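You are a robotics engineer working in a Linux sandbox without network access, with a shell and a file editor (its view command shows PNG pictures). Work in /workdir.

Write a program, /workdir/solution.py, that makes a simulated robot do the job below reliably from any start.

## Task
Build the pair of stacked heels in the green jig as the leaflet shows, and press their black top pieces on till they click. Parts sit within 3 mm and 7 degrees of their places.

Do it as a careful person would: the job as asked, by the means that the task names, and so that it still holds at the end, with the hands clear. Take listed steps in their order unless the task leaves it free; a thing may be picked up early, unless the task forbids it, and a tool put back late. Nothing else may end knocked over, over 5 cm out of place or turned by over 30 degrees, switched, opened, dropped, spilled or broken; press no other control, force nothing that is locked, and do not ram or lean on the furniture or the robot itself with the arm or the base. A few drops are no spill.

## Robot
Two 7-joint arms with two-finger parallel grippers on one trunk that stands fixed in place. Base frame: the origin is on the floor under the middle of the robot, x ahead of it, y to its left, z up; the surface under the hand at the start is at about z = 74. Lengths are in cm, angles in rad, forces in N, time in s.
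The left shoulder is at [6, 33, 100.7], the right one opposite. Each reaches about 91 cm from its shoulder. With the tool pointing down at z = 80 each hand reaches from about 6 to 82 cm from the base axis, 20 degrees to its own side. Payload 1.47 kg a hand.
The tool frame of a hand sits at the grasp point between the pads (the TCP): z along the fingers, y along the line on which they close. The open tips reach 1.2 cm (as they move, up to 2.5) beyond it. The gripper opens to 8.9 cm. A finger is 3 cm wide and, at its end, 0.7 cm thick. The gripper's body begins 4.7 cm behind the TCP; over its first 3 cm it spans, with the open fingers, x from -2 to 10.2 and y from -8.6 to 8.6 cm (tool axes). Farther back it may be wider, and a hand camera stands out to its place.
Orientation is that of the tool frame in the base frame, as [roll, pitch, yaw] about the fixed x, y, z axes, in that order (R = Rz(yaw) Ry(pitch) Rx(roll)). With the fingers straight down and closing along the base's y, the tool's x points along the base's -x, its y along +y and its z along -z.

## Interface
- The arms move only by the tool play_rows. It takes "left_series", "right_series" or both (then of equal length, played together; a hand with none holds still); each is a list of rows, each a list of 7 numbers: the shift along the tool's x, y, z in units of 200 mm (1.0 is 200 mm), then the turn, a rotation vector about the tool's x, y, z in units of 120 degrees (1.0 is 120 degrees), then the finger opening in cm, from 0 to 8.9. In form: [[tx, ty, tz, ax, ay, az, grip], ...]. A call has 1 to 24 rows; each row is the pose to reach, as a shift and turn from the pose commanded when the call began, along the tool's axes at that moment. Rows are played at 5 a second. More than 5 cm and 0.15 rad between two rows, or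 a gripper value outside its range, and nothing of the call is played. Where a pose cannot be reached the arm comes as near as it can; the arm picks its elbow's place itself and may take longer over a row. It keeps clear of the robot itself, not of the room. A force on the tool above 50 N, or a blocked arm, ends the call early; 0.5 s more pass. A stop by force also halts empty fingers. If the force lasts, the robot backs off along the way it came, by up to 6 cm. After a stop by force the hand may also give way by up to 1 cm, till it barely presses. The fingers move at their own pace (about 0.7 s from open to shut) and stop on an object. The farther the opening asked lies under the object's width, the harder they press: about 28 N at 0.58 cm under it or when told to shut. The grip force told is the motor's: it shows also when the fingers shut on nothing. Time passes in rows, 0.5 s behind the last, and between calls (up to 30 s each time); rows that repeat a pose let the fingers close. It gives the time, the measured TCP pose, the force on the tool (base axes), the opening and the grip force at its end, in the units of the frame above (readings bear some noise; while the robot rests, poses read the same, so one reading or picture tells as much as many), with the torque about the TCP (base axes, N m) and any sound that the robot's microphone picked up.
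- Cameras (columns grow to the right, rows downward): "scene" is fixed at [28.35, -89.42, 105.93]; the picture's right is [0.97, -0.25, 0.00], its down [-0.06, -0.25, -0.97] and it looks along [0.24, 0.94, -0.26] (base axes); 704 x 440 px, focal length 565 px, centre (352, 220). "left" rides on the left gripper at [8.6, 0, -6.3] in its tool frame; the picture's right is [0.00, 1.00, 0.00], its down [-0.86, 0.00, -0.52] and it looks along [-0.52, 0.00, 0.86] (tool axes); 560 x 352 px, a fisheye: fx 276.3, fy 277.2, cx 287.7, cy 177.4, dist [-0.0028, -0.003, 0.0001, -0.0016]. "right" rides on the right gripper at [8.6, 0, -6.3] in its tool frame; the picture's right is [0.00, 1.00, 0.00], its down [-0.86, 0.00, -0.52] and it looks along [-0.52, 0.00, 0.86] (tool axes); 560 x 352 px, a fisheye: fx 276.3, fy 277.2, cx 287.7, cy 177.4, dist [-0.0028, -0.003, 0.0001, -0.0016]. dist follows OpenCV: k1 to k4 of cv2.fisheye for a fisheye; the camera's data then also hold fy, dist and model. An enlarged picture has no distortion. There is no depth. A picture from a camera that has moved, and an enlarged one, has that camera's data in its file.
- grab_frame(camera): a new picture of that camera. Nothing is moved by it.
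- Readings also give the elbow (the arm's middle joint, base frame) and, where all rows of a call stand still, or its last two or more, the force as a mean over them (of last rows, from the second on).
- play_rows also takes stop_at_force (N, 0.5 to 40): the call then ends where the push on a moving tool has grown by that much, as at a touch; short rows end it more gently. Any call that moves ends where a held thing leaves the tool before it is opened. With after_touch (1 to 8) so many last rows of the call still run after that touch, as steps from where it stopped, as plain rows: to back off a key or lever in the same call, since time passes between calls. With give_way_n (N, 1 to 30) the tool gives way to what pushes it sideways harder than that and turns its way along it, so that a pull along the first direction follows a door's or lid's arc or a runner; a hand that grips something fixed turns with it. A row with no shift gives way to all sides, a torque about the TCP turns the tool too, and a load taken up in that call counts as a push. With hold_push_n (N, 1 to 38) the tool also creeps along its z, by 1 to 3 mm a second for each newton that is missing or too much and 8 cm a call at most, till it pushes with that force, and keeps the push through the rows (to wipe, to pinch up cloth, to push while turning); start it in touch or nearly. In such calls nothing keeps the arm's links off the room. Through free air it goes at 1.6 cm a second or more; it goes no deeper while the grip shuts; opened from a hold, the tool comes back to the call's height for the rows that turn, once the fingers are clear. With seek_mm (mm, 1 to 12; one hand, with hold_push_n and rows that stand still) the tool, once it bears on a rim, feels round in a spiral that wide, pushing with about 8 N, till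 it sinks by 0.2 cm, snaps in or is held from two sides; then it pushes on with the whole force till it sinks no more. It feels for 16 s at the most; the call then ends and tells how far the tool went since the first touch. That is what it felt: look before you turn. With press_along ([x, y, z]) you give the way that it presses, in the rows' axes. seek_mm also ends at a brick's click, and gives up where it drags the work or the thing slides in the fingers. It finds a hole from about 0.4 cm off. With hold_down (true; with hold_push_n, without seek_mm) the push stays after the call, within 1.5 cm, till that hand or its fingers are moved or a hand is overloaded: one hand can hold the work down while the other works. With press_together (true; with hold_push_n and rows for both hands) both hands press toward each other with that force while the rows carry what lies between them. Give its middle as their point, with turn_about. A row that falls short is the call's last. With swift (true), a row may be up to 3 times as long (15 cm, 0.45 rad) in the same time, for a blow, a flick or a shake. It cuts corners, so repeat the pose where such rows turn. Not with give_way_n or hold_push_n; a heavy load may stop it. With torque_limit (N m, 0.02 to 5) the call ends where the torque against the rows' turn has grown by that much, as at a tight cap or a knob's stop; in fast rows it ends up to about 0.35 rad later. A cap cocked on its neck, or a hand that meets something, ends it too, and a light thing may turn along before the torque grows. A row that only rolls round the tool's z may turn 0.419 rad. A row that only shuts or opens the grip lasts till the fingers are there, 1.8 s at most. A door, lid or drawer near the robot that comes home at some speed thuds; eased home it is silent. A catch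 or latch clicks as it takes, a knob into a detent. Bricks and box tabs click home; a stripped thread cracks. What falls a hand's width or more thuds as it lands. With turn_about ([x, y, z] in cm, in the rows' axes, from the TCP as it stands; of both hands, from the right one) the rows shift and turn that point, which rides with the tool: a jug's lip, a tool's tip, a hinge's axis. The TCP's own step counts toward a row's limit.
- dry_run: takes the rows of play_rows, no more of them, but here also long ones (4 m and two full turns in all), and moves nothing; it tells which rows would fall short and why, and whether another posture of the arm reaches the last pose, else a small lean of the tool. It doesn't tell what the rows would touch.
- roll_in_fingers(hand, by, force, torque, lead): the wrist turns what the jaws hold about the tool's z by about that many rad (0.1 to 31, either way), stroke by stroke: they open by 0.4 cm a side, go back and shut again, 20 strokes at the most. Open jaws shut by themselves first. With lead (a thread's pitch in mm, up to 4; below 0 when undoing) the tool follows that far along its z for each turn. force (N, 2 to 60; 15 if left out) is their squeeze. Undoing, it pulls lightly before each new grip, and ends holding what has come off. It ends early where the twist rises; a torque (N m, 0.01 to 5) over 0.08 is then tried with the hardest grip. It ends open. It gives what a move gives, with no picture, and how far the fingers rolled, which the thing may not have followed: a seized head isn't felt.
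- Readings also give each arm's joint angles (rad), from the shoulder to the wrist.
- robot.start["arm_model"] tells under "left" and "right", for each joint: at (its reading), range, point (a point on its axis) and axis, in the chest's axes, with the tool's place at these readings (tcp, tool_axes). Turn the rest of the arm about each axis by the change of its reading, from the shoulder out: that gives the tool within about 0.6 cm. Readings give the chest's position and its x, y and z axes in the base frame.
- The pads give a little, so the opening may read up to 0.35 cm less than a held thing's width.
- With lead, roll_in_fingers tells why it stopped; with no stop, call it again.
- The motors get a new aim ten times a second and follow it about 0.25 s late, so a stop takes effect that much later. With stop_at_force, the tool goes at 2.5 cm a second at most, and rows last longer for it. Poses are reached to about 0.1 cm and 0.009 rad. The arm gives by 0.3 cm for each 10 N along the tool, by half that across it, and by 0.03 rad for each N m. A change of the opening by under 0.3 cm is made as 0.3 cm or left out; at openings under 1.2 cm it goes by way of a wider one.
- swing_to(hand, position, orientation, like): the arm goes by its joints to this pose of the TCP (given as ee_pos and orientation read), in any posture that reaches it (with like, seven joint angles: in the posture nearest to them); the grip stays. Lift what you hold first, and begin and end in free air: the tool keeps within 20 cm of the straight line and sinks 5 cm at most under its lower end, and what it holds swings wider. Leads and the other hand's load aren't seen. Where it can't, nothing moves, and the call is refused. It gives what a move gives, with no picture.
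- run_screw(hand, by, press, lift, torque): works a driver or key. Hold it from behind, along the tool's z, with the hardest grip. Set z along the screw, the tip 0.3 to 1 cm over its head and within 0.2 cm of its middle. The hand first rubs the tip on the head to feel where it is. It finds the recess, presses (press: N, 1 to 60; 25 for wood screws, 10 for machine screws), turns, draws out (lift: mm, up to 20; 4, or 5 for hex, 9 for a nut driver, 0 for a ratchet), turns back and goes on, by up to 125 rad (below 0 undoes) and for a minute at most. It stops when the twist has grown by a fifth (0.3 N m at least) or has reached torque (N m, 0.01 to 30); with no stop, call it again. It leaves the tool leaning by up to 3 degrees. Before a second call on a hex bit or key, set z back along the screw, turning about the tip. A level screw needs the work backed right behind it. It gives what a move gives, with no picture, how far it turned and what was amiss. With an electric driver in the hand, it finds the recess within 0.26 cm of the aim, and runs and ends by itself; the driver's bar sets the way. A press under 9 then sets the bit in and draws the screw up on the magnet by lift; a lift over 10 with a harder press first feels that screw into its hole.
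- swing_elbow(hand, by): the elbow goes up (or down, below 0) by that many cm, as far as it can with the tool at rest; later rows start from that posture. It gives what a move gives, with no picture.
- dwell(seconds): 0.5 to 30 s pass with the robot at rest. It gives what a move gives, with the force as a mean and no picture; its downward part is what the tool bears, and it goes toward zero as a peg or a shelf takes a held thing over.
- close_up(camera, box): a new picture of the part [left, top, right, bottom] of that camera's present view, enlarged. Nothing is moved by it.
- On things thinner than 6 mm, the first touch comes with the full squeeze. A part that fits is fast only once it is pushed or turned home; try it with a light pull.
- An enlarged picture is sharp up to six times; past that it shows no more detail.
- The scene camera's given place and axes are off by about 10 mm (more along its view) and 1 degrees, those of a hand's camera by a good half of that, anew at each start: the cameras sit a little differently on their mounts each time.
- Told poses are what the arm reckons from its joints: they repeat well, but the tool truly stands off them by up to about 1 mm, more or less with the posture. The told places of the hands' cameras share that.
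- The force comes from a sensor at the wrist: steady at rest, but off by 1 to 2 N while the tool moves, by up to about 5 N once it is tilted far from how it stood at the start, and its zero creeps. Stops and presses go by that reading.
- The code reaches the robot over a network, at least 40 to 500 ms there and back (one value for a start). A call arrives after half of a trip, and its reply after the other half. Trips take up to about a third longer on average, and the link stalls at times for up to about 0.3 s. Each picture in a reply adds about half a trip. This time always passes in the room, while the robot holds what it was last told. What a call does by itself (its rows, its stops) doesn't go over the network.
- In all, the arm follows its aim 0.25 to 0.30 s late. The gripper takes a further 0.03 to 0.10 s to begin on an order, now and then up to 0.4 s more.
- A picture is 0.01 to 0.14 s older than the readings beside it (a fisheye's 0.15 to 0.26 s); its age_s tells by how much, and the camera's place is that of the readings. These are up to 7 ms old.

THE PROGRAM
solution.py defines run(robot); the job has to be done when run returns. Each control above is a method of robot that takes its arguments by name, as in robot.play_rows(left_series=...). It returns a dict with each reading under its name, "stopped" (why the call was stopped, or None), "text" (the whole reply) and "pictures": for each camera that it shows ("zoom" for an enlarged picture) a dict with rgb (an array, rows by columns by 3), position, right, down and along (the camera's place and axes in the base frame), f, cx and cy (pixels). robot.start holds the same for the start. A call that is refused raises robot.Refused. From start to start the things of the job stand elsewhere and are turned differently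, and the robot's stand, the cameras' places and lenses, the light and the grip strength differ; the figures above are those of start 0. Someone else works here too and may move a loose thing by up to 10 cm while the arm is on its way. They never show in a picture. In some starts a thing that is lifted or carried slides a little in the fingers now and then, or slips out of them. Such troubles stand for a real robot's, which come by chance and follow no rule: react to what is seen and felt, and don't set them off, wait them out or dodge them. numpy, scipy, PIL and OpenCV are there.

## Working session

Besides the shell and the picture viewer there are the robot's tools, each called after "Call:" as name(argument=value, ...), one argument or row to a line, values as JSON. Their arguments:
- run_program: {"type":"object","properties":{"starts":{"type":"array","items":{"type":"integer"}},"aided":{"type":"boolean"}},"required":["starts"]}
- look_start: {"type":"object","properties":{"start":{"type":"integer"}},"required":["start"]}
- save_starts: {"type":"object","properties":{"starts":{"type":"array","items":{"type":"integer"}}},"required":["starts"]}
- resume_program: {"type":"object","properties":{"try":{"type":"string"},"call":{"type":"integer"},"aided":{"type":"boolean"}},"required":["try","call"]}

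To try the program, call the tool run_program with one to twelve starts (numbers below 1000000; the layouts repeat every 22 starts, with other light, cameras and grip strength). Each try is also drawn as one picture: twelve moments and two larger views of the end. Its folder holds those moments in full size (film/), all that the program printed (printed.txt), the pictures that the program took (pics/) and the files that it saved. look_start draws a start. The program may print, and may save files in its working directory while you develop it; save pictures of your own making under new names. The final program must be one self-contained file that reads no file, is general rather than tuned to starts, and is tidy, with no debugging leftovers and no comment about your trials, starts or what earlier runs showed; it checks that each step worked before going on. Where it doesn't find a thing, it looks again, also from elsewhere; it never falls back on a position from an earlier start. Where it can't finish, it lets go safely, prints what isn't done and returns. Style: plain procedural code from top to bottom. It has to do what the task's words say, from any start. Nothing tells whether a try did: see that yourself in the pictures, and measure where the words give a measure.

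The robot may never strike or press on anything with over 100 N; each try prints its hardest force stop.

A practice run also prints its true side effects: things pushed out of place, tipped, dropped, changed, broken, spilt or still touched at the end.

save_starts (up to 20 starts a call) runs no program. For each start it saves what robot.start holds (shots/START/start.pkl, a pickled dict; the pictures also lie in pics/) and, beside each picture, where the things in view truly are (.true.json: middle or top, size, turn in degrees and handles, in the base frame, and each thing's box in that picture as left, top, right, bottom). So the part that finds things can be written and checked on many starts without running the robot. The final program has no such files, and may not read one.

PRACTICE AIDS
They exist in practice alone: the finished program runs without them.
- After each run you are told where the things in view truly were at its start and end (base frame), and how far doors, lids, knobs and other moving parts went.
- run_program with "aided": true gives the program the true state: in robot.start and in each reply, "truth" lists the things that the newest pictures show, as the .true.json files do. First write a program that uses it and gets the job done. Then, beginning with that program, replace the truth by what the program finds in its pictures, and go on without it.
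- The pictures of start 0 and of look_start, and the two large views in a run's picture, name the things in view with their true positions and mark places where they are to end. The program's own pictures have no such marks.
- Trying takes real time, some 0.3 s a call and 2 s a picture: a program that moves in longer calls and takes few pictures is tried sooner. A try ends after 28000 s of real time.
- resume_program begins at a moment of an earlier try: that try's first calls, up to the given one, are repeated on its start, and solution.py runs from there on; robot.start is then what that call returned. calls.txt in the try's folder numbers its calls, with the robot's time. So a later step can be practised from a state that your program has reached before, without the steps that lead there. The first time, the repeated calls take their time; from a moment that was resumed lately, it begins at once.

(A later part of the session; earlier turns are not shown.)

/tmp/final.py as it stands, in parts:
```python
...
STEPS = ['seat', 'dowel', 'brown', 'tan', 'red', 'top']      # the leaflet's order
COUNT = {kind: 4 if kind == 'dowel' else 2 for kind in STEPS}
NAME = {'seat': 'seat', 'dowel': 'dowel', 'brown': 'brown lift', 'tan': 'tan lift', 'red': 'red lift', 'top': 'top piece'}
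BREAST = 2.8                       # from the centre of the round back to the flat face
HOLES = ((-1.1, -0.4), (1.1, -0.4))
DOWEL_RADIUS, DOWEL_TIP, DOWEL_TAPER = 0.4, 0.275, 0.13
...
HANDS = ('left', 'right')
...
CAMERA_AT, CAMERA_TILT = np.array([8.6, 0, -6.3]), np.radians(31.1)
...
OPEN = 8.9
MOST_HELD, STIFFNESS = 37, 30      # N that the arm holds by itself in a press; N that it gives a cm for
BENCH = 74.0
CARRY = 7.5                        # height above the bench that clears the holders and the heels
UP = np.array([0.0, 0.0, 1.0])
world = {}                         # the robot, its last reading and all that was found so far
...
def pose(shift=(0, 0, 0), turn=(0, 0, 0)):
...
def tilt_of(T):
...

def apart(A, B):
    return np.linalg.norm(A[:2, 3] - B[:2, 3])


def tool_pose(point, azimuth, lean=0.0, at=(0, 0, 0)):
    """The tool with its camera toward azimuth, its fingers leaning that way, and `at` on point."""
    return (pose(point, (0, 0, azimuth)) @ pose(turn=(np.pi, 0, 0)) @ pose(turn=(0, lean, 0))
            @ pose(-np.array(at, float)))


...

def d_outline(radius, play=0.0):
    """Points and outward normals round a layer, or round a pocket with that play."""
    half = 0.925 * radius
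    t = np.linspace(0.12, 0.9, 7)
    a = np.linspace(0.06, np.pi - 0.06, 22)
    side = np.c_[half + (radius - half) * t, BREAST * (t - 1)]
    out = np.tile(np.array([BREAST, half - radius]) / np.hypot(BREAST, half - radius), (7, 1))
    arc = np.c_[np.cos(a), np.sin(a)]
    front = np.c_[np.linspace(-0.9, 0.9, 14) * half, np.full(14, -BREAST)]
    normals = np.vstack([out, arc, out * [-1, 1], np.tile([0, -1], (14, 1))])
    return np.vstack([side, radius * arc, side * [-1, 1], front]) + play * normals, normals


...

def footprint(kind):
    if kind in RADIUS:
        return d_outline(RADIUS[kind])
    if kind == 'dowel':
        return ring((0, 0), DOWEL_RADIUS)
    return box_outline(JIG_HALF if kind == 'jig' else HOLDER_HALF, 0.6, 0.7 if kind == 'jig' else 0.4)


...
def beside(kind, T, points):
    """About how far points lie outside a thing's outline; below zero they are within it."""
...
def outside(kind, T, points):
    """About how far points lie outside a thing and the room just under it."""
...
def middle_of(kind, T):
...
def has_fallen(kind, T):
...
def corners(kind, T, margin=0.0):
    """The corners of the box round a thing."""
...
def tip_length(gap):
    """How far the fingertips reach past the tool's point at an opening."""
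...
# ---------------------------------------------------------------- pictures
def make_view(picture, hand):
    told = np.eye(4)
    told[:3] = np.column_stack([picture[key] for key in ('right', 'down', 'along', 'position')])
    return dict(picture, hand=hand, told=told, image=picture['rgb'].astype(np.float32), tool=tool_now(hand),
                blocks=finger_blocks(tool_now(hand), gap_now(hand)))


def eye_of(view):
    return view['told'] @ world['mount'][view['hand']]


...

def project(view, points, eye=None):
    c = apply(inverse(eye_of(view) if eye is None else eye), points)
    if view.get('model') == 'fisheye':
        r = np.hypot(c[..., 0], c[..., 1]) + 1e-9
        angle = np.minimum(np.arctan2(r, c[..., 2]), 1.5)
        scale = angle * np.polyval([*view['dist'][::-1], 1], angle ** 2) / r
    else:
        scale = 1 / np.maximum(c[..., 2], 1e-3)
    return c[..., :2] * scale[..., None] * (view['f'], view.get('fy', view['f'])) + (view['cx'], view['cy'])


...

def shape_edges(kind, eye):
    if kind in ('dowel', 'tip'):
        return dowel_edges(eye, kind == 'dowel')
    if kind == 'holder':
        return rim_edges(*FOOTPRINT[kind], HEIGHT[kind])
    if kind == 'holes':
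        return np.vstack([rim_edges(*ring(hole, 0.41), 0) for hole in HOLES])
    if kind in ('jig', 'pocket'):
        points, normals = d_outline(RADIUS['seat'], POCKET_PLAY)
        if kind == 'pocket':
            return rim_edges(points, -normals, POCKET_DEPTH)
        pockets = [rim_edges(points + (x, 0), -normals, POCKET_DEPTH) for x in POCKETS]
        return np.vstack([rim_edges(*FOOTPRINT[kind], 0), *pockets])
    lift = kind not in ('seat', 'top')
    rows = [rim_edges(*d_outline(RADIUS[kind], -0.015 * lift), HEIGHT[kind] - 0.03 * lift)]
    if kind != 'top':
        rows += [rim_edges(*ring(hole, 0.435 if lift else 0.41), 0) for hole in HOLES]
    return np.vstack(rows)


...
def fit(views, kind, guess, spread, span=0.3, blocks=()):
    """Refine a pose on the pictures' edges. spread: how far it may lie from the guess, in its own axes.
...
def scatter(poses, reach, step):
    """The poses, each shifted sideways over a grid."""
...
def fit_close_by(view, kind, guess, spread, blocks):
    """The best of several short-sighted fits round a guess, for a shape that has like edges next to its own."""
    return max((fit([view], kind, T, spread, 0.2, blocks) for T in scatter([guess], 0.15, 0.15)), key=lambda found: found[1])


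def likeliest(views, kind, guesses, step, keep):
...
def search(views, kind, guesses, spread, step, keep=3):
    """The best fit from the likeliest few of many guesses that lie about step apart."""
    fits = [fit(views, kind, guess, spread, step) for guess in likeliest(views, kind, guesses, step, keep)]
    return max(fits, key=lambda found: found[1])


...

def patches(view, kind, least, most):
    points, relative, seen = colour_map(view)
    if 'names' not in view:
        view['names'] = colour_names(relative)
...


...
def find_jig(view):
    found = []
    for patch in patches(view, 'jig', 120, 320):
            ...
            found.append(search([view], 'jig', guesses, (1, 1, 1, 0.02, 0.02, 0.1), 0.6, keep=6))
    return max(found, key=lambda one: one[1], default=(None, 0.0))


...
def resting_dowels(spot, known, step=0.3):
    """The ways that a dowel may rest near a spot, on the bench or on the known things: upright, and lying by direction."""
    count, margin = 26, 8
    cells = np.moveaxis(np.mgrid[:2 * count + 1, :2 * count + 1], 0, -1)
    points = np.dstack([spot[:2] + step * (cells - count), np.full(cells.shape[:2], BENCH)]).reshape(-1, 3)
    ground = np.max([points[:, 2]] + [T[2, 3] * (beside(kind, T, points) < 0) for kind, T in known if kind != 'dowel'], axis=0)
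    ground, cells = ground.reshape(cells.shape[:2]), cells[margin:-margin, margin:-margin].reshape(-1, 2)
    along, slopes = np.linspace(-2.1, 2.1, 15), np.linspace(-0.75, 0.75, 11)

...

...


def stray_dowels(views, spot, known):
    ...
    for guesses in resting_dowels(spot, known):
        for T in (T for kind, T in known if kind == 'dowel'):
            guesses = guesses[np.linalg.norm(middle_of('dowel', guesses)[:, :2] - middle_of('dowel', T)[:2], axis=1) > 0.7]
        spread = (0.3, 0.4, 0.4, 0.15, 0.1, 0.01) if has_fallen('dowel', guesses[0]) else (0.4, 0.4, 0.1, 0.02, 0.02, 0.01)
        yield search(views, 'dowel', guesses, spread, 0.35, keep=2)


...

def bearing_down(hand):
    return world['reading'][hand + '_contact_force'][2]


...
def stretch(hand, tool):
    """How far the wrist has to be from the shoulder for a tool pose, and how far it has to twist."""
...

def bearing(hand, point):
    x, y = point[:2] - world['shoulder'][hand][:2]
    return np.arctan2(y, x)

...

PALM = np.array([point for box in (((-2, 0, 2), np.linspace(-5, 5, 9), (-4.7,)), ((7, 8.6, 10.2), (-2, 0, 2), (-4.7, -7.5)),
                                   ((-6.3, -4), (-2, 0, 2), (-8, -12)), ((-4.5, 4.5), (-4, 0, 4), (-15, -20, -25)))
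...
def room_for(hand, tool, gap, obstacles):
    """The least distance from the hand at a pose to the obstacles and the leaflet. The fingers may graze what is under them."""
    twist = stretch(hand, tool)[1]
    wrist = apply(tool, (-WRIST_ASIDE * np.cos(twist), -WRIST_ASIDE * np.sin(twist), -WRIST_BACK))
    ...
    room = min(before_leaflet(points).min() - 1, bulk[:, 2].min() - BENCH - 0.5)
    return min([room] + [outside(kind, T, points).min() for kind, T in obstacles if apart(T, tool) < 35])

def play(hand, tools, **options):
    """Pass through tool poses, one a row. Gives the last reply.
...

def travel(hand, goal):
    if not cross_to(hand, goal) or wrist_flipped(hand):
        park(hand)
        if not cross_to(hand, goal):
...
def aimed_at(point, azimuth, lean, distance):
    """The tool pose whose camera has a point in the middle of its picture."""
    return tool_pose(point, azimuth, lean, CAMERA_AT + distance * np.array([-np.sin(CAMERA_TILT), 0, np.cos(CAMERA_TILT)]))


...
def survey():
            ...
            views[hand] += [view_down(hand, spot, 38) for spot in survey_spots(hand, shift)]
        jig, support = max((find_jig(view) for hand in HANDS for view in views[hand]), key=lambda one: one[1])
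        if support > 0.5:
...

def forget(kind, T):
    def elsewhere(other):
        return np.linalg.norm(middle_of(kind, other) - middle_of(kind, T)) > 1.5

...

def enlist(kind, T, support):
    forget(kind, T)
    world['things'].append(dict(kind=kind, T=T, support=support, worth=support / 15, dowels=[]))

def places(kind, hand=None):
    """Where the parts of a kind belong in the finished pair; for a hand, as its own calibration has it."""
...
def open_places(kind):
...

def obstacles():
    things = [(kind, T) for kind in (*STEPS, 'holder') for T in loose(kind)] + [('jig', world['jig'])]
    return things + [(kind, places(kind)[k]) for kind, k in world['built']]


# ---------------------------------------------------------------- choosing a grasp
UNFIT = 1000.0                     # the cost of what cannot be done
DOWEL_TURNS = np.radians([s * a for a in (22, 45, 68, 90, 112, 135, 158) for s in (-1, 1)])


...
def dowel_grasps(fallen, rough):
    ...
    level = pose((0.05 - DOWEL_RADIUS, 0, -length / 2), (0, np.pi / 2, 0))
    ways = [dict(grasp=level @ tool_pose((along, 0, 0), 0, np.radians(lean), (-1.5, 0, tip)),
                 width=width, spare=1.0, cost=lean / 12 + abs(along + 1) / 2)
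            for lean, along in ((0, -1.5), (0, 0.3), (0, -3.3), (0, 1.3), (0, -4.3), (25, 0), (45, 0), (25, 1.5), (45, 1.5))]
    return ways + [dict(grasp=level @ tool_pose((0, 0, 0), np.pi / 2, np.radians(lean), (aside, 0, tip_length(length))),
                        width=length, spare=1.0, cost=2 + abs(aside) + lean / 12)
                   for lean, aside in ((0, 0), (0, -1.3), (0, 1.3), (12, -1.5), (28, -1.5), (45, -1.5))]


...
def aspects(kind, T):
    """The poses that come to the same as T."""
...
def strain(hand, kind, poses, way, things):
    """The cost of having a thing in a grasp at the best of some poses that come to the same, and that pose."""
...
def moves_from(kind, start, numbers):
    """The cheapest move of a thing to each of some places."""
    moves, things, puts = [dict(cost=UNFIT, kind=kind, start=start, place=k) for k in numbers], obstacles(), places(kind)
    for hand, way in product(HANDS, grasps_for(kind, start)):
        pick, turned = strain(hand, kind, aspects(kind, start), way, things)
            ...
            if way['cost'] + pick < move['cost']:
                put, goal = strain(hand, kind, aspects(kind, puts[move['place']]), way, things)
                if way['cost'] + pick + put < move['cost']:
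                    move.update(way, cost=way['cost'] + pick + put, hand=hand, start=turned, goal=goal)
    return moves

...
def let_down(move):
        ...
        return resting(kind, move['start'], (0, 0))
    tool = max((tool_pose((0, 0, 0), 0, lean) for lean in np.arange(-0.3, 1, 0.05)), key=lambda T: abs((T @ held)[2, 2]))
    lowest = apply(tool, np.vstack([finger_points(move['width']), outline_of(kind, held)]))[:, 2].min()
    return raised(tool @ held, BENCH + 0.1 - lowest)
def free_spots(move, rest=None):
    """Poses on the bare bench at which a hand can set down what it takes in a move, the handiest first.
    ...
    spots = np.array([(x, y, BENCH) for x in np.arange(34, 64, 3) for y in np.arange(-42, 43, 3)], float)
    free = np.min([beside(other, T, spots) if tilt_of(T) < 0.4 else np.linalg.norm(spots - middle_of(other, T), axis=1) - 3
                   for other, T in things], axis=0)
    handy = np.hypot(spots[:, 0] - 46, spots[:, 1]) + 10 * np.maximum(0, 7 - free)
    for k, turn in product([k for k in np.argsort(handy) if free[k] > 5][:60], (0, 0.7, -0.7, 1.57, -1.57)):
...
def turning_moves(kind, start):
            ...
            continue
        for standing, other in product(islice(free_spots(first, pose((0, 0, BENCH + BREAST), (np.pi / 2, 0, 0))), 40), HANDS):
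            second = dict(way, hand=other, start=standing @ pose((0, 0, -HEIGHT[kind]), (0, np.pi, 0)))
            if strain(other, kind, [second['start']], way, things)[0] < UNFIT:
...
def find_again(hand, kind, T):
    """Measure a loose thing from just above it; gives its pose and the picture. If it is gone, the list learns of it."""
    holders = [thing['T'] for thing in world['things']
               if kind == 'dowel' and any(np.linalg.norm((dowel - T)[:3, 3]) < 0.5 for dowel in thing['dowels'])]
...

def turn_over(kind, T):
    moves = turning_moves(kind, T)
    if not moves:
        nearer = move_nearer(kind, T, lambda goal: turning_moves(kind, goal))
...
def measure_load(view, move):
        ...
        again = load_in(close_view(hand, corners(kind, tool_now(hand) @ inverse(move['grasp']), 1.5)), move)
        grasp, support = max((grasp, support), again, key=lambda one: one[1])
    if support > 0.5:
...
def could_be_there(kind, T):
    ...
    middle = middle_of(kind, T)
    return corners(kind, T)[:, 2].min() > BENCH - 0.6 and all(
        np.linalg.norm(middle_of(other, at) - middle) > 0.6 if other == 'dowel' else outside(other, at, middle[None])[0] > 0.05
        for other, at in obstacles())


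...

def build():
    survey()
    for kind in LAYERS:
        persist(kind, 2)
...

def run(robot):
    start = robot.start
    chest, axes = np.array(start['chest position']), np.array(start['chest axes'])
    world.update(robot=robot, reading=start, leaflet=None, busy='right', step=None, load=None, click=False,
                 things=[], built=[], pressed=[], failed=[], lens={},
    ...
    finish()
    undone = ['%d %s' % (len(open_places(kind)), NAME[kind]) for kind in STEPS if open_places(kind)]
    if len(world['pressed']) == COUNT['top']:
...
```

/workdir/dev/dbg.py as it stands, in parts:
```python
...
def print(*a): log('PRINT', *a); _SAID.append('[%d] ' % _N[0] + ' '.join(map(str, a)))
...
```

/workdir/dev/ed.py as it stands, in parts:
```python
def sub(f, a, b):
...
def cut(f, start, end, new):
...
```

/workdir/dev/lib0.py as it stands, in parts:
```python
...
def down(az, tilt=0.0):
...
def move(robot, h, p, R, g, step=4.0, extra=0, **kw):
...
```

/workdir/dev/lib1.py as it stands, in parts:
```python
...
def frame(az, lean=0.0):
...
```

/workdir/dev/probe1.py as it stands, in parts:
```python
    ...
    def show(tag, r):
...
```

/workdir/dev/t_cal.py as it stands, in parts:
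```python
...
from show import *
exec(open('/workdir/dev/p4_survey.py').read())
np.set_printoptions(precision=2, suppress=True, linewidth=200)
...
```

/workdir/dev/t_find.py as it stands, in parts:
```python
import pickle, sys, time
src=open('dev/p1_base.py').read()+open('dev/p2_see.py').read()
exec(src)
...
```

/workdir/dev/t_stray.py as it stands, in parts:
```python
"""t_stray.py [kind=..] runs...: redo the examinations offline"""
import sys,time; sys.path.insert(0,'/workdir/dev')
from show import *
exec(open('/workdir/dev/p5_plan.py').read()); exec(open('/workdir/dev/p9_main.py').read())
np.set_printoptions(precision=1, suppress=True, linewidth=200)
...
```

```bash
cd /workdir/dev; mkdir -p bak; cp p[1-9]_*.py bak/; cat > /tmp/e.py <<'EOF'
import sys; sys.path.insert(0,'/workdir/dev')
from ed import *
f='p1_base.py'
sub(f, """NAME = {'seat': 'seat', 'dowel': 'dowel', 'brown': 'brown lift', 'tan': 'tan lift', 'red': 'red lift', 'top': 'top piece'}
""", """NAME = {'seat': 'seat', 'dowel': 'dowel', 'brown': 'brown lift', 'tan': 'tan lift', 'red': 'red lift',
        'top': 'top piece'}
""")
sub(f, """MOST_HELD, STIFFNESS = 37, 30      # N that the arm holds by itself in a press; N that it gives a cm for
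BENCH = 74.0
""", """MOST_HELD = 37                     # the hardest push, in N, that the arm is asked to hold by itself
STIFFNESS = 30                     # N for each cm that the arm gives along the tool
BENCH = 74.0
""")
sub(f, "def d_outline(radius, play=0.0):\n    \"\"\"Points and outward normals round a layer, or round a pocket with that play.\"\"\"",
       "def d_outline(radius, margin=0.0):\n    \"\"\"Points and outward normals round a layer, at a margin outside it.\"\"\"")
sub(f, "front]) + play * normals", "front]) + margin * normals")
sub(f, '''def tool_pose(point''', '''def best_of(fits):
    """Of pairs of a pose and its support, the one with the most support."""
    return max(fits, key=lambda found: found[1], default=(None, 0.0))


def tool_pose(point''')
sub(f, '''def apart(A, B):
''', '''def apart(A, B):
    """The distance between two poses as seen from above."""
''')
sub(f, '''def footprint(kind):
''', '''def footprint(kind):
    """Points and outward normals round a thing's top face."""
''')

f='p2_see.py'
sub(f, """    return max((fit([view], kind, T, spread, 0.2, blocks) for T in scatter([guess], 0.15, 0.15)), key=lambda found: found[1])
""", """    return best_of(fit([view], kind, T, spread, 0.2, blocks) for T in scatter([guess], 0.15, 0.15))
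""")
sub(f, """    fits = [fit(views, kind, guess, spread, step) for guess in likeliest(views, kind, guesses, step, keep)]
    return max(fits, key=lambda found: found[1])
""", """    return best_of(fit(views, kind, guess, spread, step) for guess in likeliest(views, kind, guesses, step, keep))
""")
sub(f, "    return max(found, key=lambda one: one[1], default=(None, 0.0))\n", "    return best_of(found)\n")
sub(f, '''    """The ways that a dowel may rest near a spot, on the bench or on the known things: upright, and lying by direction."""
''', '''    """The poses in which a dowel may rest near a spot, on the bench or on the known things.

    They come in families: the upright ones, then the lying ones for each direction."""
''')
sub(f, """    ground = np.max([points[:, 2]] + [T[2, 3] * (beside(kind, T, points) < 0) for kind, T in known if kind != 'dowel'], axis=0)
    ground, cells = ground.reshape(cells.shape[:2]), cells[margin:-margin, margin:-margin].reshape(-1, 2)
""", """    tops = [T[2, 3] * (beside(kind, T, points) < 0) for kind, T in known if kind != 'dowel']
    ground = np.max([points[:, 2], *tops], axis=0).reshape(cells.shape[:2])
    cells = cells[margin:-margin, margin:-margin].reshape(-1, 2)
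""")
sub(f, """        for T in (T for kind, T in known if kind == 'dowel'):
            guesses = guesses[np.linalg.norm(middle_of('dowel', guesses)[:, :2] - middle_of('dowel', T)[:2], axis=1) > 0.7]
        spread = (0.3, 0.4, 0.4, 0.15, 0.1, 0.01) if has_fallen('dowel', guesses[0]) else (0.4, 0.4, 0.1, 0.02, 0.02, 0.01)
""", """        for taken in (middle_of(kind, T) for kind, T in known if kind == 'dowel'):
            guesses = guesses[np.linalg.norm((middle_of('dowel', guesses) - taken)[:, :2], axis=1) > 0.7]
        fallen = has_fallen('dowel', guesses[0])
        spread = (0.3, 0.4, 0.4, 0.15, 0.1, 0.01) if fallen else (0.4, 0.4, 0.1, 0.02, 0.02, 0.01)
""")
sub(f, '''def make_view(picture, hand):
''', '''def make_view(picture, hand):
    """A picture together with the told pose of its camera, the tool's pose and what the fingers hide."""
''')
sub(f, '''def eye_of(view):
''', '''def eye_of(view):
    """The calibrated pose of the camera that took a view."""
''')
sub(f, '''def project(view, points, eye=None):
''', '''def project(view, points, eye=None):
    """The pixels at which points show."""
''')
sub(f, '''def shape_edges(kind, eye):
''', '''def shape_edges(kind, eye):
    """The edges of a shape that may show from eye, in its own frame."""
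''')
sub(f, '''def patches(view, kind, least, most):
''', '''def patches(view, kind, least, most):
    """The regions of the bench that have a kind's colour."""
''')

f='p3_move.py'
cut(f, 'PALM = np.array', '    twist = stretch(hand, tool)[1]', '''# Points on the gripper's body, the camera and the wrist, in the tool's frame.
PALM = np.array([*product((-2, 0, 2), np.linspace(-5, 5, 9), (-4.7,)),
                 *product((7, 8.6, 10.2), (-2, 0, 2), (-4.7, -7.5)),
                 *product((-6.3, -4), (-2, 0, 2), (-8, -12)),
                 *product((-4.5, 4.5), (-4, 0, 4), (-15, -20, -25))])


def room_for(hand, tool, gap, things):
    """The least distance from the hand at a pose to some things and the leaflet.

    The fingers may graze what is under them."""
''')
sub(f, "for kind, T in obstacles if apart", "for kind, T in things if apart")
sub(f, """    return tool_pose(point, azimuth, lean, CAMERA_AT + distance * np.array([-np.sin(CAMERA_TILT), 0, np.cos(CAMERA_TILT)]))
""", """    sight = np.array([-np.sin(CAMERA_TILT), 0, np.cos(CAMERA_TILT)])
    return tool_pose(point, azimuth, lean, CAMERA_AT + distance * sight)
""")
sub(f, '''def bearing_down(hand):
''', '''def push_now(hand):
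    """How hard the tool presses down."""
''')
sub(f, '''def bearing(hand, point):
''', '''def bearing(hand, point):
    """The direction in which the arm reaches out for a point."""
''')
sub(f, '''def travel(hand, goal):
''', '''def travel(hand, goal):
    """Cross to a pose; where the arm's posture does not allow that, by way of its parking place."""
''')
s=open('p6_handle.py').read().replace('bearing_down(','push_now('); open('p6_handle.py','w').write(s)
s=open('f_press.py').read().replace('bearing_down(','push_now('); open('f_press.py','w').write(s)

f='p4_survey.py'
sub(f, "max((find_jig(view) for hand in HANDS for view in views[hand]), key=lambda one: one[1])", "best_of(find_jig(view) for hand in HANDS for view in views[hand])")

f='p5_plan.py'
sub(f, """    ways = [dict(grasp=level @ tool_pose((along, 0, 0), 0, np.radians(lean), (-1.5, 0, tip)),
                 width=width, spare=1.0, cost=lean / 12 + abs(along + 1) / 2)
            for lean, along in ((0, -1.5), (0, 0.3), (0, -3.3), (0, 1.3), (0, -4.3), (25, 0), (45, 0), (25, 1.5), (45, 1.5))]
    return ways + [dict(grasp=level @ tool_pose((0, 0, 0), np.pi / 2, np.radians(lean), (aside, 0, tip_length(length))),
                        width=length, spare=1.0, cost=2 + abs(aside) + lean / 12)
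                   for lean, aside in ((0, 0), (0, -1.3), (0, 1.3), (12, -1.5), (28, -1.5), (45, -1.5))]
""", """    by_sides = [dict(grasp=level @ tool_pose((along, 0, 0), 0, np.radians(lean), (-1.5, 0, tip)),
                     width=width, spare=1.0, cost=lean / 12 + abs(along + 1) / 2)
                for lean, along in (*product((0,), (-1.5, 0.3, -3.3, 1.3, -4.3)), *product((25, 45), (0, 1.5)))]
    by_ends = [dict(grasp=level @ tool_pose((0, 0, 0), np.pi / 2, np.radians(lean), (aside, 0, tip_length(length))),
                    width=length, spare=1.0, cost=2 + abs(aside) + lean / 12)
               for lean, aside in ((0, 0), (0, -1.3), (0, 1.3), (12, -1.5), (28, -1.5), (45, -1.5))]
    return by_sides + by_ends
""")
sub(f, """    moves, things, puts = [dict(cost=UNFIT, kind=kind, start=start, place=k) for k in numbers], obstacles(), places(kind)
""", """    things, goals = obstacles(), places(kind)
    moves = [dict(cost=UNFIT, kind=kind, start=start, place=k) for k in numbers]
""")
sub(f, """                put, goal = strain(hand, kind, aspects(kind, puts[move['place']]), way, things)
                if way['cost'] + pick + put < move['cost']:
                    move.update(way, cost=way['cost'] + pick + put, hand=hand, start=turned, goal=goal)
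""", """                drop, goal = strain(hand, kind, aspects(kind, goals[move['place']]), way, things)
                if way['cost'] + pick + drop < move['cost']:
                    move.update(way, cost=way['cost'] + pick + drop, hand=hand, start=turned, goal=goal)
""".replace('drop','rest'))
sub(f, """    tool = max((tool_pose((0, 0, 0), 0, lean) for lean in np.arange(-0.3, 1, 0.05)), key=lambda T: abs((T @ held)[2, 2]))
""", """    tools = [tool_pose((0, 0, 0), 0, lean) for lean in np.arange(-0.3, 1, 0.05)]
    tool = max(tools, key=lambda T: abs((T @ held)[2, 2]))
""")
sub(f, """    free = np.min([beside(other, T, spots) if tilt_of(T) < 0.4 else np.linalg.norm(spots - middle_of(other, T), axis=1) - 3
                   for other, T in things], axis=0)
""", """    free = np.min([beside(other, T, spots) if tilt_of(T) < 0.4
                   else np.linalg.norm(spots - middle_of(other, T), axis=1) - 3 for other, T in things], axis=0)
""")
sub(f, """        for standing, other in product(islice(free_spots(first, pose((0, 0, BENCH + BREAST), (np.pi / 2, 0, 0))), 40), HANDS):
""", """        stands = free_spots(first, pose((0, 0, BENCH + BREAST), (np.pi / 2, 0, 0)))
        for standing, other in product(islice(stands, 40), HANDS):
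""")
sub(f, """# ---------------------------------------------------------------- choosing a grasp
""", """# ---------------------------------------------------------------- choosing a grasp
# A way to hold a thing gives the tool's pose in the thing's frame (grasp), the width between the pads and
# how much wider they open (spare). A move adds the hand, the start, the goal and the number of the place.
""")
sub(f, '''def obstacles():
''', '''def obstacles():
    """The kinds and poses of all known things."""
''')
sub(f, '''def enlist(kind, T, support):
''', '''def enlist(kind, T, support):
    """Put a part on the list of loose things."""
''')
sub(f, '''def forget(kind, T):
''', '''def forget(kind, T):
    """Take a thing off the list of loose things."""
''')

f='p6_handle.py'
sub(f, '''    """Measure a loose thing from just above it; gives its pose and the picture. If it is gone, the list learns of it."""
''', '''    """Measure a loose thing from just above it, and list it anew. Gives its pose and the picture."""
''')
sub(f, "max((grasp, support), again, key=lambda one: one[1])", "best_of([(grasp, support), again])")
sub(f, '''def turn_over(kind, T):
''', '''def turn_over(kind, T):
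    """Turn a layer right side up, after moving it to a free spot if it lies too cramped for that."""
''')

f='p9_main.py'
sub(f, """    return corners(kind, T)[:, 2].min() > BENCH - 0.6 and all(
        np.linalg.norm(middle_of(other, at) - middle) > 0.6 if other == 'dowel' else outside(other, at, middle[None])[0] > 0.05
        for other, at in obstacles())
""", """    clear = [np.linalg.norm(middle_of(other, at) - middle) > 0.6 if other == 'dowel'
             else outside(other, at, middle[None])[0] > 0.05 for other, at in obstacles()]
    return all(clear) and corners(kind, T)[:, 2].min() > BENCH - 0.6
""")
cut(f, "    undone = ['%d", None, """    unplaced = ', '.join('%d x %s' % (len(open_places(kind)), NAME[kind]) for kind in STEPS if open_places(kind))
    unpressed = COUNT['top'] - len(world['pressed'])
    if unpressed:
        print('Not placed: %s. Top pieces not pressed on: %d.' % (unplaced or 'nothing', unpressed))
    else:
        print('Both heels are built and their top pieces have clicked on.')
""")
sub(f, '''def build():
''', '''def build():
    """Survey the bench, bring the far layers within reach, and go through the leaflet's steps."""
''')
sub(f, '''def run(robot):
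    start = robot.start
''', '''def run(robot):
    """Do the job, and say what is left undone."""
    start = robot.start
''')
EOF
python3 /tmp/e.py; cd ..; for f in dev/p[1-9]_*.py; do awk -v f=$f 'length>120{print f":"NR": "$0}' $f; done; cat dev/p[1-9]_*.py > /tmp/final.py; python3 -m py_compile /tmp/final.py; python3 - <<'EOF'
import re
s=open('/tmp/final.py').read()
print([s[m.start()-40:m.end()+40] for m in re.finditer(r'\n\n\n\n',s)])
print([m.group(0) for m in re.finditer(r'[^\n]*[^\n]\n\n?(def |class |# ----)[^\n]*',s)])
print(repr(s[-80:]))
EOF
python3 dev/t_plan.py 2 8; python3 dev/t_dowel.py 5; python3 dev/t_stray.py kind=dowel 019_start51
```

```text
[]
['from scipy.spatial.transform import Rotation\n\n# ---------------------------------------------------------------- the kit and the robot', '# ---------------------------------------------------------------- geometry\ndef pose(shift=(0, 0, 0), turn=(0, 0, 0)):', '# ---------------------------------------------------------------- pictures\ndef make_view(picture, hand):', '# ---------------------------------------------------------------- fitting shapes to edges\ndef rim_edges(points, normals, depth):', '# ---------------------------------------------------------------- moving\ndef ask(control, **arguments):', '# ---------------------------------------------------------------- survey and calibration\ndef survey_spots(hand, shift=0.0):', '# ---------------------------------------------------------------- what is where\ndef loose(kind):', '# ---------------------------------------------------------------- taking and laying down\ndef find_again(hand, kind, T):', '# ---------------------------------------------------------------- measuring the load and its place\ndef load_in(view, move):', '# ----------------------------------------------------------------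 looking for a lost part\ndef could_be_there(kind, T):', '# ---------------------------------------------------------------- the job\ndef advance(kind):']
"se:\n        print('Both heels are built and their top pieces have clicked on.')\n"
2 3s [top r-90/40:0.8] | se r180/0:1.5 | se r0/0:1.5 | do r22/0:0.6 | do r-68/0:1.5 | do l-45/20:2.5 | do l-68/20:4.2 | br r180/0:0.9 | br l180/0:1.3 | ta l0/0:1.1 | ta r180/0:1.3 | re r0/0:0.8 | re r180/0:1.0 | to r180/0:0.9 | to l0/0:1.2
8 5s [tan r-90/30:0.6] | [top r-143/50:0.6] | se r0/0:1.6 | se r0/0:1.6 | do r22/0:0.6 | do l-22/0:0.7 | do r-68/0:1.5 | do l68/0:1.9 | br r0/0:1.0 | br r180/0:1.0 | ta r180/0:0.7 | ta l90/0:1.6 | re r0/0:0.9 | re r180/0:1.0 | to r180/0:0.8 | to l180/0:1.3
5 4s ndXnnnddndnXddXdnXndnddn [(2, [5.9, -10.5, -1.0], 90, np.float64(0.0)), (2, [5.9, -7.7, -1.0], 90, np.float64(0.0)), (2, [5.9, -8.4, -1.0], 90, np.float64(0.0)), (2, [5.9, -7.7, -1.0], 90, np.float64(0.0))]
[((0, 'd'), 5), ((0, 'n'), 3), ((1, 'd'), 5), ((1, 'n'), 3), ((2, 'X'), 4), ((2, 'n'), 4)]
start51 174 dowel 7s 0.78 [ 51.3 -23.7  74.4] t89 | dowe off 0.1 t 90
```

```bash
cd /workdir; cat > dev/final.sh <<'EOF'
#!/bin/bash
cd /workdir; cat dev/p[1-9]_*.py > solution.py; python3 -m py_compile solution.py && rm -rf __pycache__; md5sum solution.py
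EOF
chmod +x dev/final.sh; dev/final.sh
```

```text
3704495de470618fbac45f536a50e5b5  solution.py
```

Call:
run_program(
  starts=[67,69,70,71],
  aided=false,
)

```text
start 67: the program ran to its end; ended at 726 s after 302 calls; force stops 1, the hardest at 50 N; side effects: none; picture: runs/023_start67/film.png
truly, at the start (base frame, cm): heel seat middle [74.3, -17.4, 74.7], turned 113.0 degrees; heel dowel middle [74.1, 10.6, 76.9], turned -61.0 degrees; heel dowel middle [76.6, 6.3, 76.9], turned -61.0 degrees; heel lift middle [48.1, -2.0, 74.5], turned -159.0 degrees; heel lift middle [55.8, 7.1, 74.5], turned -11.0 degrees; heel lift middle [79.3, -6.2, 74.5], turned 102.0 degrees; heel seat middle [53.3, -40.6, 74.7], turned -71.0 degrees; heel dowel middle [65.8, -32.7, 76.9], turned -67.0 degrees; heel dowel middle [67.8, -37.4, 76.9], turned -67.0 degrees; heel lift middle [79.2, -27.4, 74.5], turned 86.0 degrees; heel lift middle [48.4, -29.5, 74.5], turned 151.0 degrees; heel lift middle [75.9, -52.3, 74.5], turned 171.0 degrees; top piece middle [40.4, 7.3, 74.5], turned -74.0 degrees; top piece middle [77.6, -40.9, 74.5], turned -80.0 degrees; dowel holder middle [66.8, -35.1, 75.0], turned -67.0 degrees; dowel holder middle [75.3, 8.5, 75.0], turned -61.0 degrees
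truly, at the end (base frame, cm): heel seat middle [61.1, -9.1, 75.7], turned -90.0 degrees; heel dowel middle [60.7, -10.1, 77.7], turned -102.0 degrees; heel dowel middle [60.7, -7.9, 77.7], turned -120.0 degrees; heel lift middle [61.0, -21.1, 77.0], turned -90.0 degrees; heel lift middle [61.0, -9.0, 78.0], turned -90.0 degrees; heel lift middle [60.9, -9.0, 79.0], turned -88.0 degrees; heel seat middle [61.1, -21.1, 75.7], turned -90.0 degrees; heel dowel middle [60.7, -22.2, 77.7], turned -56.0 degrees; heel dowel middle [60.7, -20.0, 77.7], turned -146.0 degrees; heel lift middle [61.1, -9.0, 77.0], turned -90.0 degrees; heel lift middle [61.0, -21.1, 78.0], turned -90.0 degrees; heel lift middle [60.9, -21.1, 79.0], turned -90.0 degrees; top piece middle [60.8, -9.1, 80.1], turned -90.0 degrees; top piece middle [60.8, -21.1, 80.1], turned -90.0 degrees; dowel holder middle [66.8, -35.0, 75.0], turned -67.0 degrees
Trouble: something now lies in the way to a dowel.
Trouble: a top piece did not click.
Both heels are built and their top pieces have clicked on.

start 69: the program ran to its end; ended at 878 s after 323 calls; force stops 0; side effects: none; picture: runs/023_start69/film.png
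truly, at the start (base frame, cm): heel seat middle [41.4, -3.9, 74.7], turned -82.0 degrees; heel dowel middle [73.2, 10.7, 76.9], turned -64.0 degrees; heel dowel middle [75.4, 6.2, 76.9], turned -64.0 degrees; heel lift middle [42.7, -17.0, 74.5], turned 165.0 degrees; heel lift middle [50.8, -17.3, 74.5], turned -15.0 degrees; heel lift middle [74.1, -14.1, 74.5], turned -104.0 degrees; heel seat middle [73.0, -26.7, 74.7], turned 157.0 degrees; heel dowel middle [65.9, -35.3, 76.9], turned -82.0 degrees; heel dowel middle [66.6, -40.2, 76.9], turned -82.0 degrees; heel lift middle [48.1, -31.3, 74.5], turned 22.0 degrees; heel lift middle [57.0, -37.2, 74.5], turned -115.0 degrees; heel lift middle [67.6, -49.4, 74.5], turned 81.0 degrees; top piece middle [65.5, 24.3, 74.5], turned 12.0 degrees; top piece middle [34.8, -47.0, 74.5], turned -107.0 degrees
truly, at the end (base frame, cm): heel seat middle [61.2, -9.1, 75.7], turned -89.0 degrees; heel dowel middle [60.7, -7.9, 77.7], turned -81.0 degrees; heel dowel middle [60.7, -19.9, 77.7], turned -126.0 degrees; heel lift middle [61.1, -9.0, 77.0], turned -90.0 degrees; heel lift middle [61.0, -9.0, 78.0], turned -90.0 degrees; heel lift middle [60.9, -9.0, 79.0], turned -90.0 degrees; heel seat middle [61.1, -21.0, 75.7], turned -90.0 degrees; heel dowel middle [60.7, -10.2, 77.7], turned -20.0 degrees; heel dowel middle [60.7, -22.1, 77.7], turned -146.0 degrees; heel lift middle [61.1, -21.0, 77.0], turned -89.0 degrees; heel lift middle [61.0, -21.0, 78.0], turned -90.0 degrees; heel lift middle [60.9, -21.0, 79.0], turned -90.0 degrees; top piece middle [60.9, -9.1, 80.1], turned -90.0 degrees; top piece middle [60.8, -21.0, 80.1], turned -90.0 degrees; dowel holder middle [66.3, -37.9, 75.0], turned -82.0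 degrees
Trouble: a dowel slipped out of the fingers.
Trouble: a red lift slipped out of the fingers.
Both heels are built and their top pieces have clicked on.

start 70: the program ran to its end; ended at 722 s after 299 calls; force stops 0; side effects: none; picture: runs/023_start70/film.png
truly, at the start (base frame, cm): heel seat middle [77.8, 0.8, 74.7], turned 117.0 degrees; heel dowel middle [80.9, 34.5, 76.9], turned -125.0 degrees; heel dowel middle [78.0, 30.4, 76.9], turned -125.0 degrees; heel lift middle [66.7, 32.2, 74.5], turned -11.0 degrees; heel lift middle [73.0, 11.8, 74.5], turned 81.0 degrees; heel lift middle [56.9, 45.0, 74.5], turned -125.0 degrees; heel seat middle [64.7, -28.6, 74.7], turned 160.0 degrees; heel dowel middle [67.0, -8.0, 76.9], turned -120.0 degrees; heel dowel middle [64.5, -12.3, 76.9], turned -120.0 degrees; heel lift middle [35.4, -30.9, 74.5], turned 167.0 degrees; heel lift middle [76.2, -24.3, 74.5], turned -112.0 degrees; heel lift middle [45.6, -39.4, 74.5], turned -63.0 degrees; top piece middle [49.0, 11.5, 74.5], turned 98.0 degrees; top piece middle [47.2, -1.5, 74.5], turned 61.0 degrees; dowel holder middle [65.8, -10.2, 75.0], turned -120.0 degrees; dowel holder middle [79.4, 32.5, 75.0], turned -125.0 degrees
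truly, at the end (base frame, cm): heel seat middle [61.2, 16.0, 75.7], turned -90.0 degrees; heel dowel middle [60.7, 17.1, 77.7], turned 146.0 degrees; heel dowel middle [60.7, 14.9, 77.7], turned -145.0 degrees; heel lift middle [61.1, 16.1, 77.0], turned -90.0 degrees; heel lift middle [61.0, 16.0, 78.0], turned -88.0 degrees; heel lift middle [60.9, 16.0, 79.0], turned -88.0 degrees; heel seat middle [61.2, 4.1, 75.7], turned -90.0 degrees; heel lift middle [61.1, 4.1, 77.0], turned -90.0 degrees; heel lift middle [61.0, 4.1, 78.0], turned -90.0 degrees; heel lift middle [60.9, 4.1, 79.0], turned -91.0 degrees; top piece middle [60.8, 16.0, 80.1], turned -90.0 degrees; top piece middle [60.8, 4.1, 80.1], turned -91.0 degrees; dowel holder middle [79.4, 32.4, 75.0], turned -125.0 degrees
Both heels are built and their top pieces have clicked on.

start 71: the program ran to its end; ended at 826 s after 319 calls; force stops 0; side effects: none; picture: runs/023_start71/film.png
truly, at the start (base frame, cm): heel seat middle [72.9, 9.8, 74.7], turned -34.0 degrees; heel dowel middle [72.0, 29.1, 76.9], turned -71.0 degrees; heel dowel middle [73.7, 24.4, 76.9], turned -71.0 degrees; heel lift middle [62.5, 36.2, 74.5], turned 144.0 degrees; heel lift middle [49.2, 37.3, 74.5], turned 68.0 degrees; heel lift middle [46.1, 4.5, 74.5], turned 39.0 degrees; heel seat middle [54.4, -31.4, 74.7], turned 58.0 degrees; heel dowel middle [70.4, -11.4, 76.9], turned -90.0 degrees; heel dowel middle [70.4, -16.4, 76.9], turned -90.0 degrees; heel lift middle [80.9, -27.3, 74.5], turned -96.0 degrees; heel lift middle [49.3, -16.7, 74.5], turned -151.0 degrees; heel lift middle [62.5, -17.7, 74.5], turned 39.0 degrees; top piece middle [47.3, 19.7, 74.5], turned -139.0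 degrees; top piece middle [44.6, -31.4, 74.5], turned 70.0 degrees; dowel holder middle [70.4, -13.9, 75.0], turned -90.0 degrees
truly, at the end (base frame, cm): heel seat middle [61.2, -6.1, 75.7], turned -90.0 degrees; heel dowel middle [60.7, 5.0, 77.7], turned -89.0 degrees; heel dowel middle [60.7, 7.2, 77.7], turned -13.0 degrees; heel lift middle [61.1, 6.1, 77.0], turned -91.0 degrees; heel lift middle [61.0, -6.1, 78.0], turned -90.0 degrees; heel lift middle [60.9, -6.1, 79.0], turned -90.0 degrees; heel seat middle [61.2, 6.1, 75.7], turned -90.0 degrees; heel lift middle [61.1, -6.1, 77.0], turned -89.0 degrees; heel lift middle [61.0, 6.1, 78.0], turned -90.0 degrees; heel lift middle [60.9, 6.1, 79.0], turned -90.0 degrees; top piece middle [60.8, -6.1, 80.1], turned -90.0 degrees; top piece middle [60.8, 6.1, 80.1], turned -90.0 degrees; dowel holder middle [72.8, 26.7, 75.0], turned -71.0 degrees; dowel holder middle [70.4, -13.9, 75.0], turned -89.0 degrees
Trouble: a dowel slipped out of the fingers.
Both heels are built and their top pieces have clicked on.
```

```bash
cd /workdir; ls runs/023_start67; ls runs/023_start67/pics | grep png | tail -22; sed -n 228,302p runs/023_start67/calls.txt | awk '{printf "%s:%s:%s  ", $1,$2,substr($4,1,5)}'; echo; sed -n 1,3p runs/023_start67/calls.txt
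```

```text
calls.txt
film
film.png
pics
printed.txt
solution.py
216_zoom.png
219_right.png
220_zoom.png
226_zoom.png
233_zoom.png
236_right.png
237_zoom.png
242_zoom.png
250_zoom.png
252_right.png
253_zoom.png
258_zoom.png
266_zoom.png
268_right.png
269_zoom.png
273_zoom.png
293_right.png
294_zoom.png
298_zoom.png
317_right.png
318_zoom.png
322_zoom.png
228:539.1:close  229:543.2:play_  230:543.3:grab_  231:544.0:close  232:549.0:play_  233:551.0:play_  234:555.8:play_  235:555.9:close  236:560.0:play_  237:562.7:play_  238:564.0:play_  239:565.4:play_  240:566.9:play_  241:569.0:play_  242:571.3:play_  243:574.8:play_  244:578.3:play_  245:581.8:play_  246:584.5:play_  247:587.2:play_  248:589.9:play_  249:592.6:play_  250:595.2:play_  251:597.4:play_  252:602.1:play_  253:602.2:grab_  254:602.8:close  255:607.8:play_  256:609.5:play_  257:614.2:play_  258:614.4:close  259:618.1:play_  260:621.0:play_  261:622.1:play_  262:623.4:play_  263:624.9:play_  264:626.9:play_  265:631.7:play_  266:635.2:play_  267:638.7:play_  268:642.2:play_  269:645.7:play_  270:647.8:play_  271:650.5:play_  272:653.2:play_  273:655.3:play_  274:657.4:play_  275:657.6:grab_  276:658.1:close  277:660.9:play_  278:663.0:play_  279:664.9:play_  280:665.0:close  281:668.7:play_  282:671.4:play_  283:672.5:play_  284:673.7:play_  285:675.6:play_  286:677.7:play_  287:680.2:play_  288:684.1:play_  289:687.6:play_  290:691.1:play_  291:694.6:play_  292:698.1:play_  293:700.8:play_  294:703.5:play_  295:706.2:play_  296:708.9:play_  297:711.6:play_  298:714.2:play_  299:716.9:play_  300:719.6:play_  301:721.7:play_  302:726.2:play_  
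1 5.5 s play_rows
2 7.8 s play_rows
3 9.8 s swing_to
```

```bash
cd /workdir; cat > solution.py <<'EOF'
def run(robot):
    s = robot.start
    print(s['text'])
    r = robot.grab_frame(camera='right')
    r = robot.grab_frame(camera='left')
    r = robot.close_up(camera='scene', box=[250, 170, 430, 290])
    for t in r['truth']:
        print(t['name'], t['centre'], t['yaw'], t['tilt'])
EOF
python3 - <<'EOF'
import cv2,numpy as np
ims=[cv2.resize(cv2.imread('/workdir/runs/023_start67/pics/%s_zoom.png'%n),(440,440)) for n in (266,273,294,298,318,322)]
print([cv2.imread('/workdir/runs/023_start67/pics/%s_zoom.png'%n).shape for n in (266,273,294,298,318,322)])
cv2.imwrite('/tmp/a.png',np.clip(np.vstack([np.hstack(ims[:3]),np.hstack(ims[3:])])*1.4,0,255).astype(np.uint8))
EOF
```

```text
[(560, 560, 3), (560, 560, 3), (560, 560, 3), (560, 560, 3), (560, 560, 3), (560, 560, 3)]
```

Call:
resume_program(
  try="023_start67",
  call=269,
  aided=true,
)

```text
start 67: the program ran to its end; ended at 646 s after 3 calls; force stops 0; side effects: heel top2 is still touched; picture: runs/024_start67/film.png
truly, at the start (base frame, cm): heel seat middle [74.3, -17.4, 74.7], turned 113.0 degrees; heel dowel middle [74.1, 10.6, 76.9], turned -61.0 degrees; heel dowel middle [76.6, 6.3, 76.9], turned -61.0 degrees; heel lift middle [48.1, -2.0, 74.5], turned -159.0 degrees; heel lift middle [55.8, 7.1, 74.5], turned -11.0 degrees; heel lift middle [79.3, -6.2, 74.5], turned 102.0 degrees; heel seat middle [53.3, -40.6, 74.7], turned -71.0 degrees; heel dowel middle [65.8, -32.7, 76.9], turned -67.0 degrees; heel dowel middle [67.8, -37.4, 76.9], turned -67.0 degrees; heel lift middle [79.2, -27.4, 74.5], turned 86.0 degrees; heel lift middle [48.4, -29.5, 74.5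], turned 151.0 degrees; heel lift middle [75.9, -52.3, 74.5], turned 171.0 degrees; top piece middle [40.4, 7.3, 74.5], turned -74.0 degrees; top piece middle [77.6, -40.9, 74.5], turned -80.0 degrees; dowel holder middle [66.8, -35.1, 75.0], turned -67.0 degrees; dowel holder middle [75.3, 8.5, 75.0], turned -61.0 degrees
truly, at the end (base frame, cm): heel seat middle [61.1, -9.1, 75.7], turned -90.0 degrees; heel lift middle [61.5, -20.9, 77.2], turned -90.0 degrees; heel lift middle [61.0, -9.0, 78.0], turned -90.0 degrees; heel lift middle [60.9, -9.0, 79.0], turned -88.0 degrees; heel seat middle [61.3, -21.0, 75.7], turned -90.0 degrees; heel lift middle [61.1, -9.0, 77.0], turned -90.0 degrees; heel lift middle [61.7, -20.9, 78.2], turned -90.0 degrees; heel lift middle [61.8, -20.9, 79.1], turned -89.0 degrees; top piece middle [60.8, -9.1, 80.1], turned -90.0 degrees; top piece middle [62.2, -20.8, 80.4], turned -89.0 degrees; dowel holder middle [66.8, -35.0, 75.0], turned -67.0 degrees; dowel holder middle [75.4, 8.6, 75.0], turned -61.0 degrees; leaflet middle [96.0, -21.7, 87.3], turned -94.0 degrees
time: 645.7
left_ee_pos: [57.89, 50.04, 97.95]
left_orientation: [3.138, -0.005, 0.297]
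left_contact_force: [0.2, -0.1, 0.0]
left_mean force: [0.15, -0.14, -0.06]
left_moment: [0.01, 0.02, 0.01]
left_finger_gap: 7.01
left_finger_force: 0.0
left_joint angles: [-0.627, 0.262, 0.353, 1.695, -0.093, 1.197, 0.044]
left_elbow: [17.0, 38.81, 127.7]
right_ee_pos: [61.4, -20.75, 83.31]
right_orientation: [3.114, -0.004, 1.569]
right_contact_force: [-2.0, -0.7, 30.6]
right_mean force: [-2.19, -1.01, 29.12]
right_moment: [0.01, -0.08, -0.01]
right_finger_gap: 0.0
right_finger_force: 22.4
right_joint angles: [-0.223, 0.517, 0.501, 1.826, -0.325, 0.853, -1.138]
right_elbow: [24.6, -34.6, 123.91]
right joints allow a turn about the tool's z of: [5.061, -2.269]
chest position: [-0.08, 0.03, 100.7]
chest axes: [[1.0, 0.0, 0.0006], [0.0, 1.0, -0.0002], [-0.0006, 0.0002, 1.0]]
heel seat [61.1, -9.1, 75.7] -90.0 0
heel dowel [60.7, -10.1, 77.7] -102.0 0
heel dowel [60.7, -7.9, 77.7] -120.0 0
heel lift [61.5, -20.9, 77.2] -90.0 4
heel lift [61.0, -9.0, 78.0] -90.0 0
heel lift [60.9, -9.0, 79.0] -88.0 0
heel seat [61.3, -21.0, 75.7] -90.0 0
heel dowel [61.3, -22.0, 77.6] -47.0 14
heel dowel [61.3, -19.8, 77.6] -135.0 13
heel lift [61.1, -9.0, 77.0] -90.0 0
heel lift [61.7, -20.9, 78.2] -90.0 4
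heel lift [61.8, -20.9, 79.1] -89.0 4
top piece [60.8, -9.1, 80.1] -90.0 0
top piece [62.2, -20.8, 80.4] -89.0 1
dowel holder [66.8, -35.0, 75.0] -67.0 0
dowel holder [75.4, 8.6, 75.0] -61.0 0
```

View /tmp/a.png

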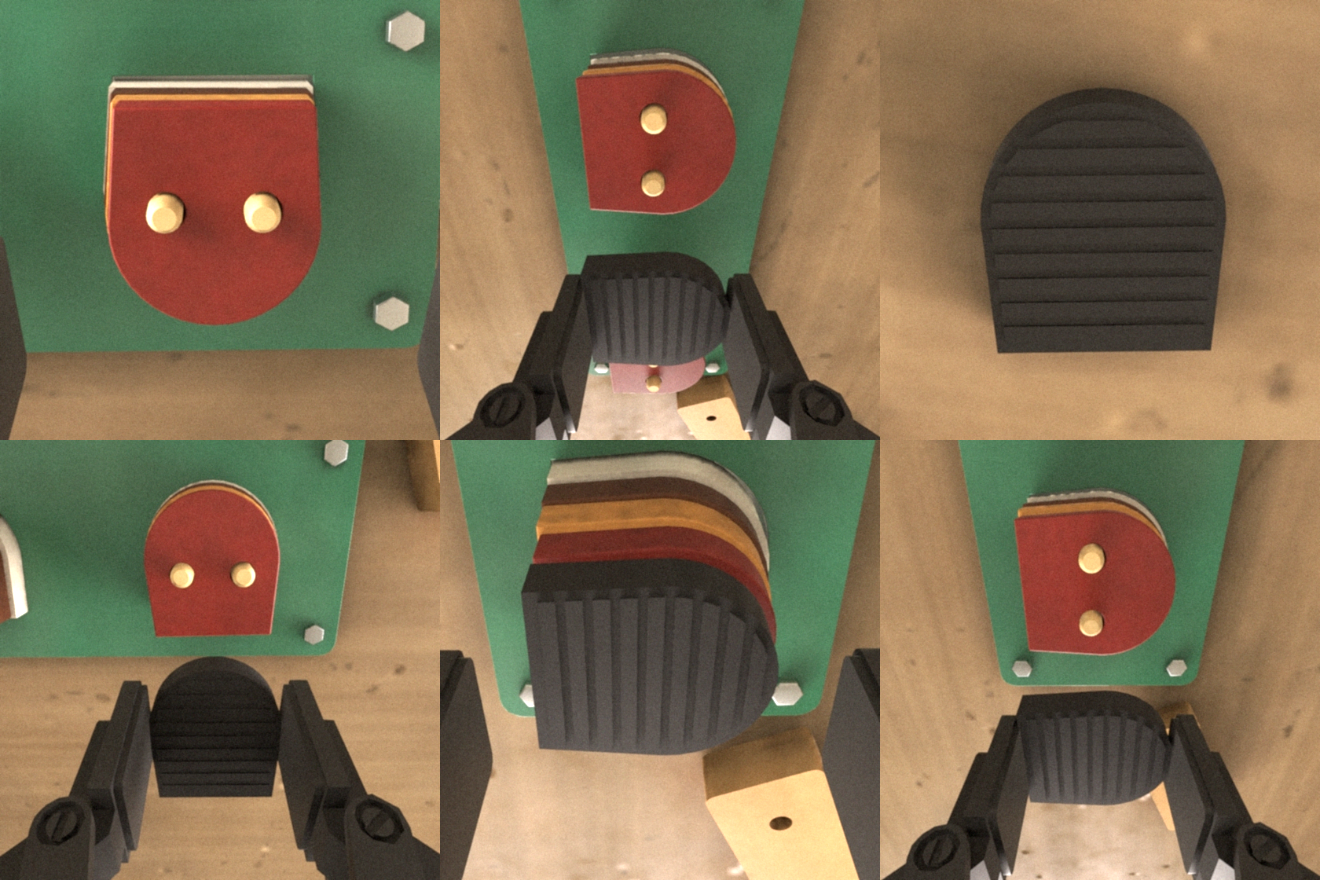

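```bash
cd /workdir; cat > solution.py <<'EOF'
def run(robot):
    s = robot.start
    print(s['right_ee_pos'], s['right_orientation'], s['right_contact_force'], s['right_moment'], s['right_finger_gap'])
    r = robot.grab_frame(camera='scene')
    r2 = robot.grab_frame(camera='right')
    print([(t['name'][5:9], t['centre'], t['tilt']) for t in r['truth'] + r2['truth'] if abs(t['centre'][1] + 21) < 3])
EOF
```

```text
(no output)
```

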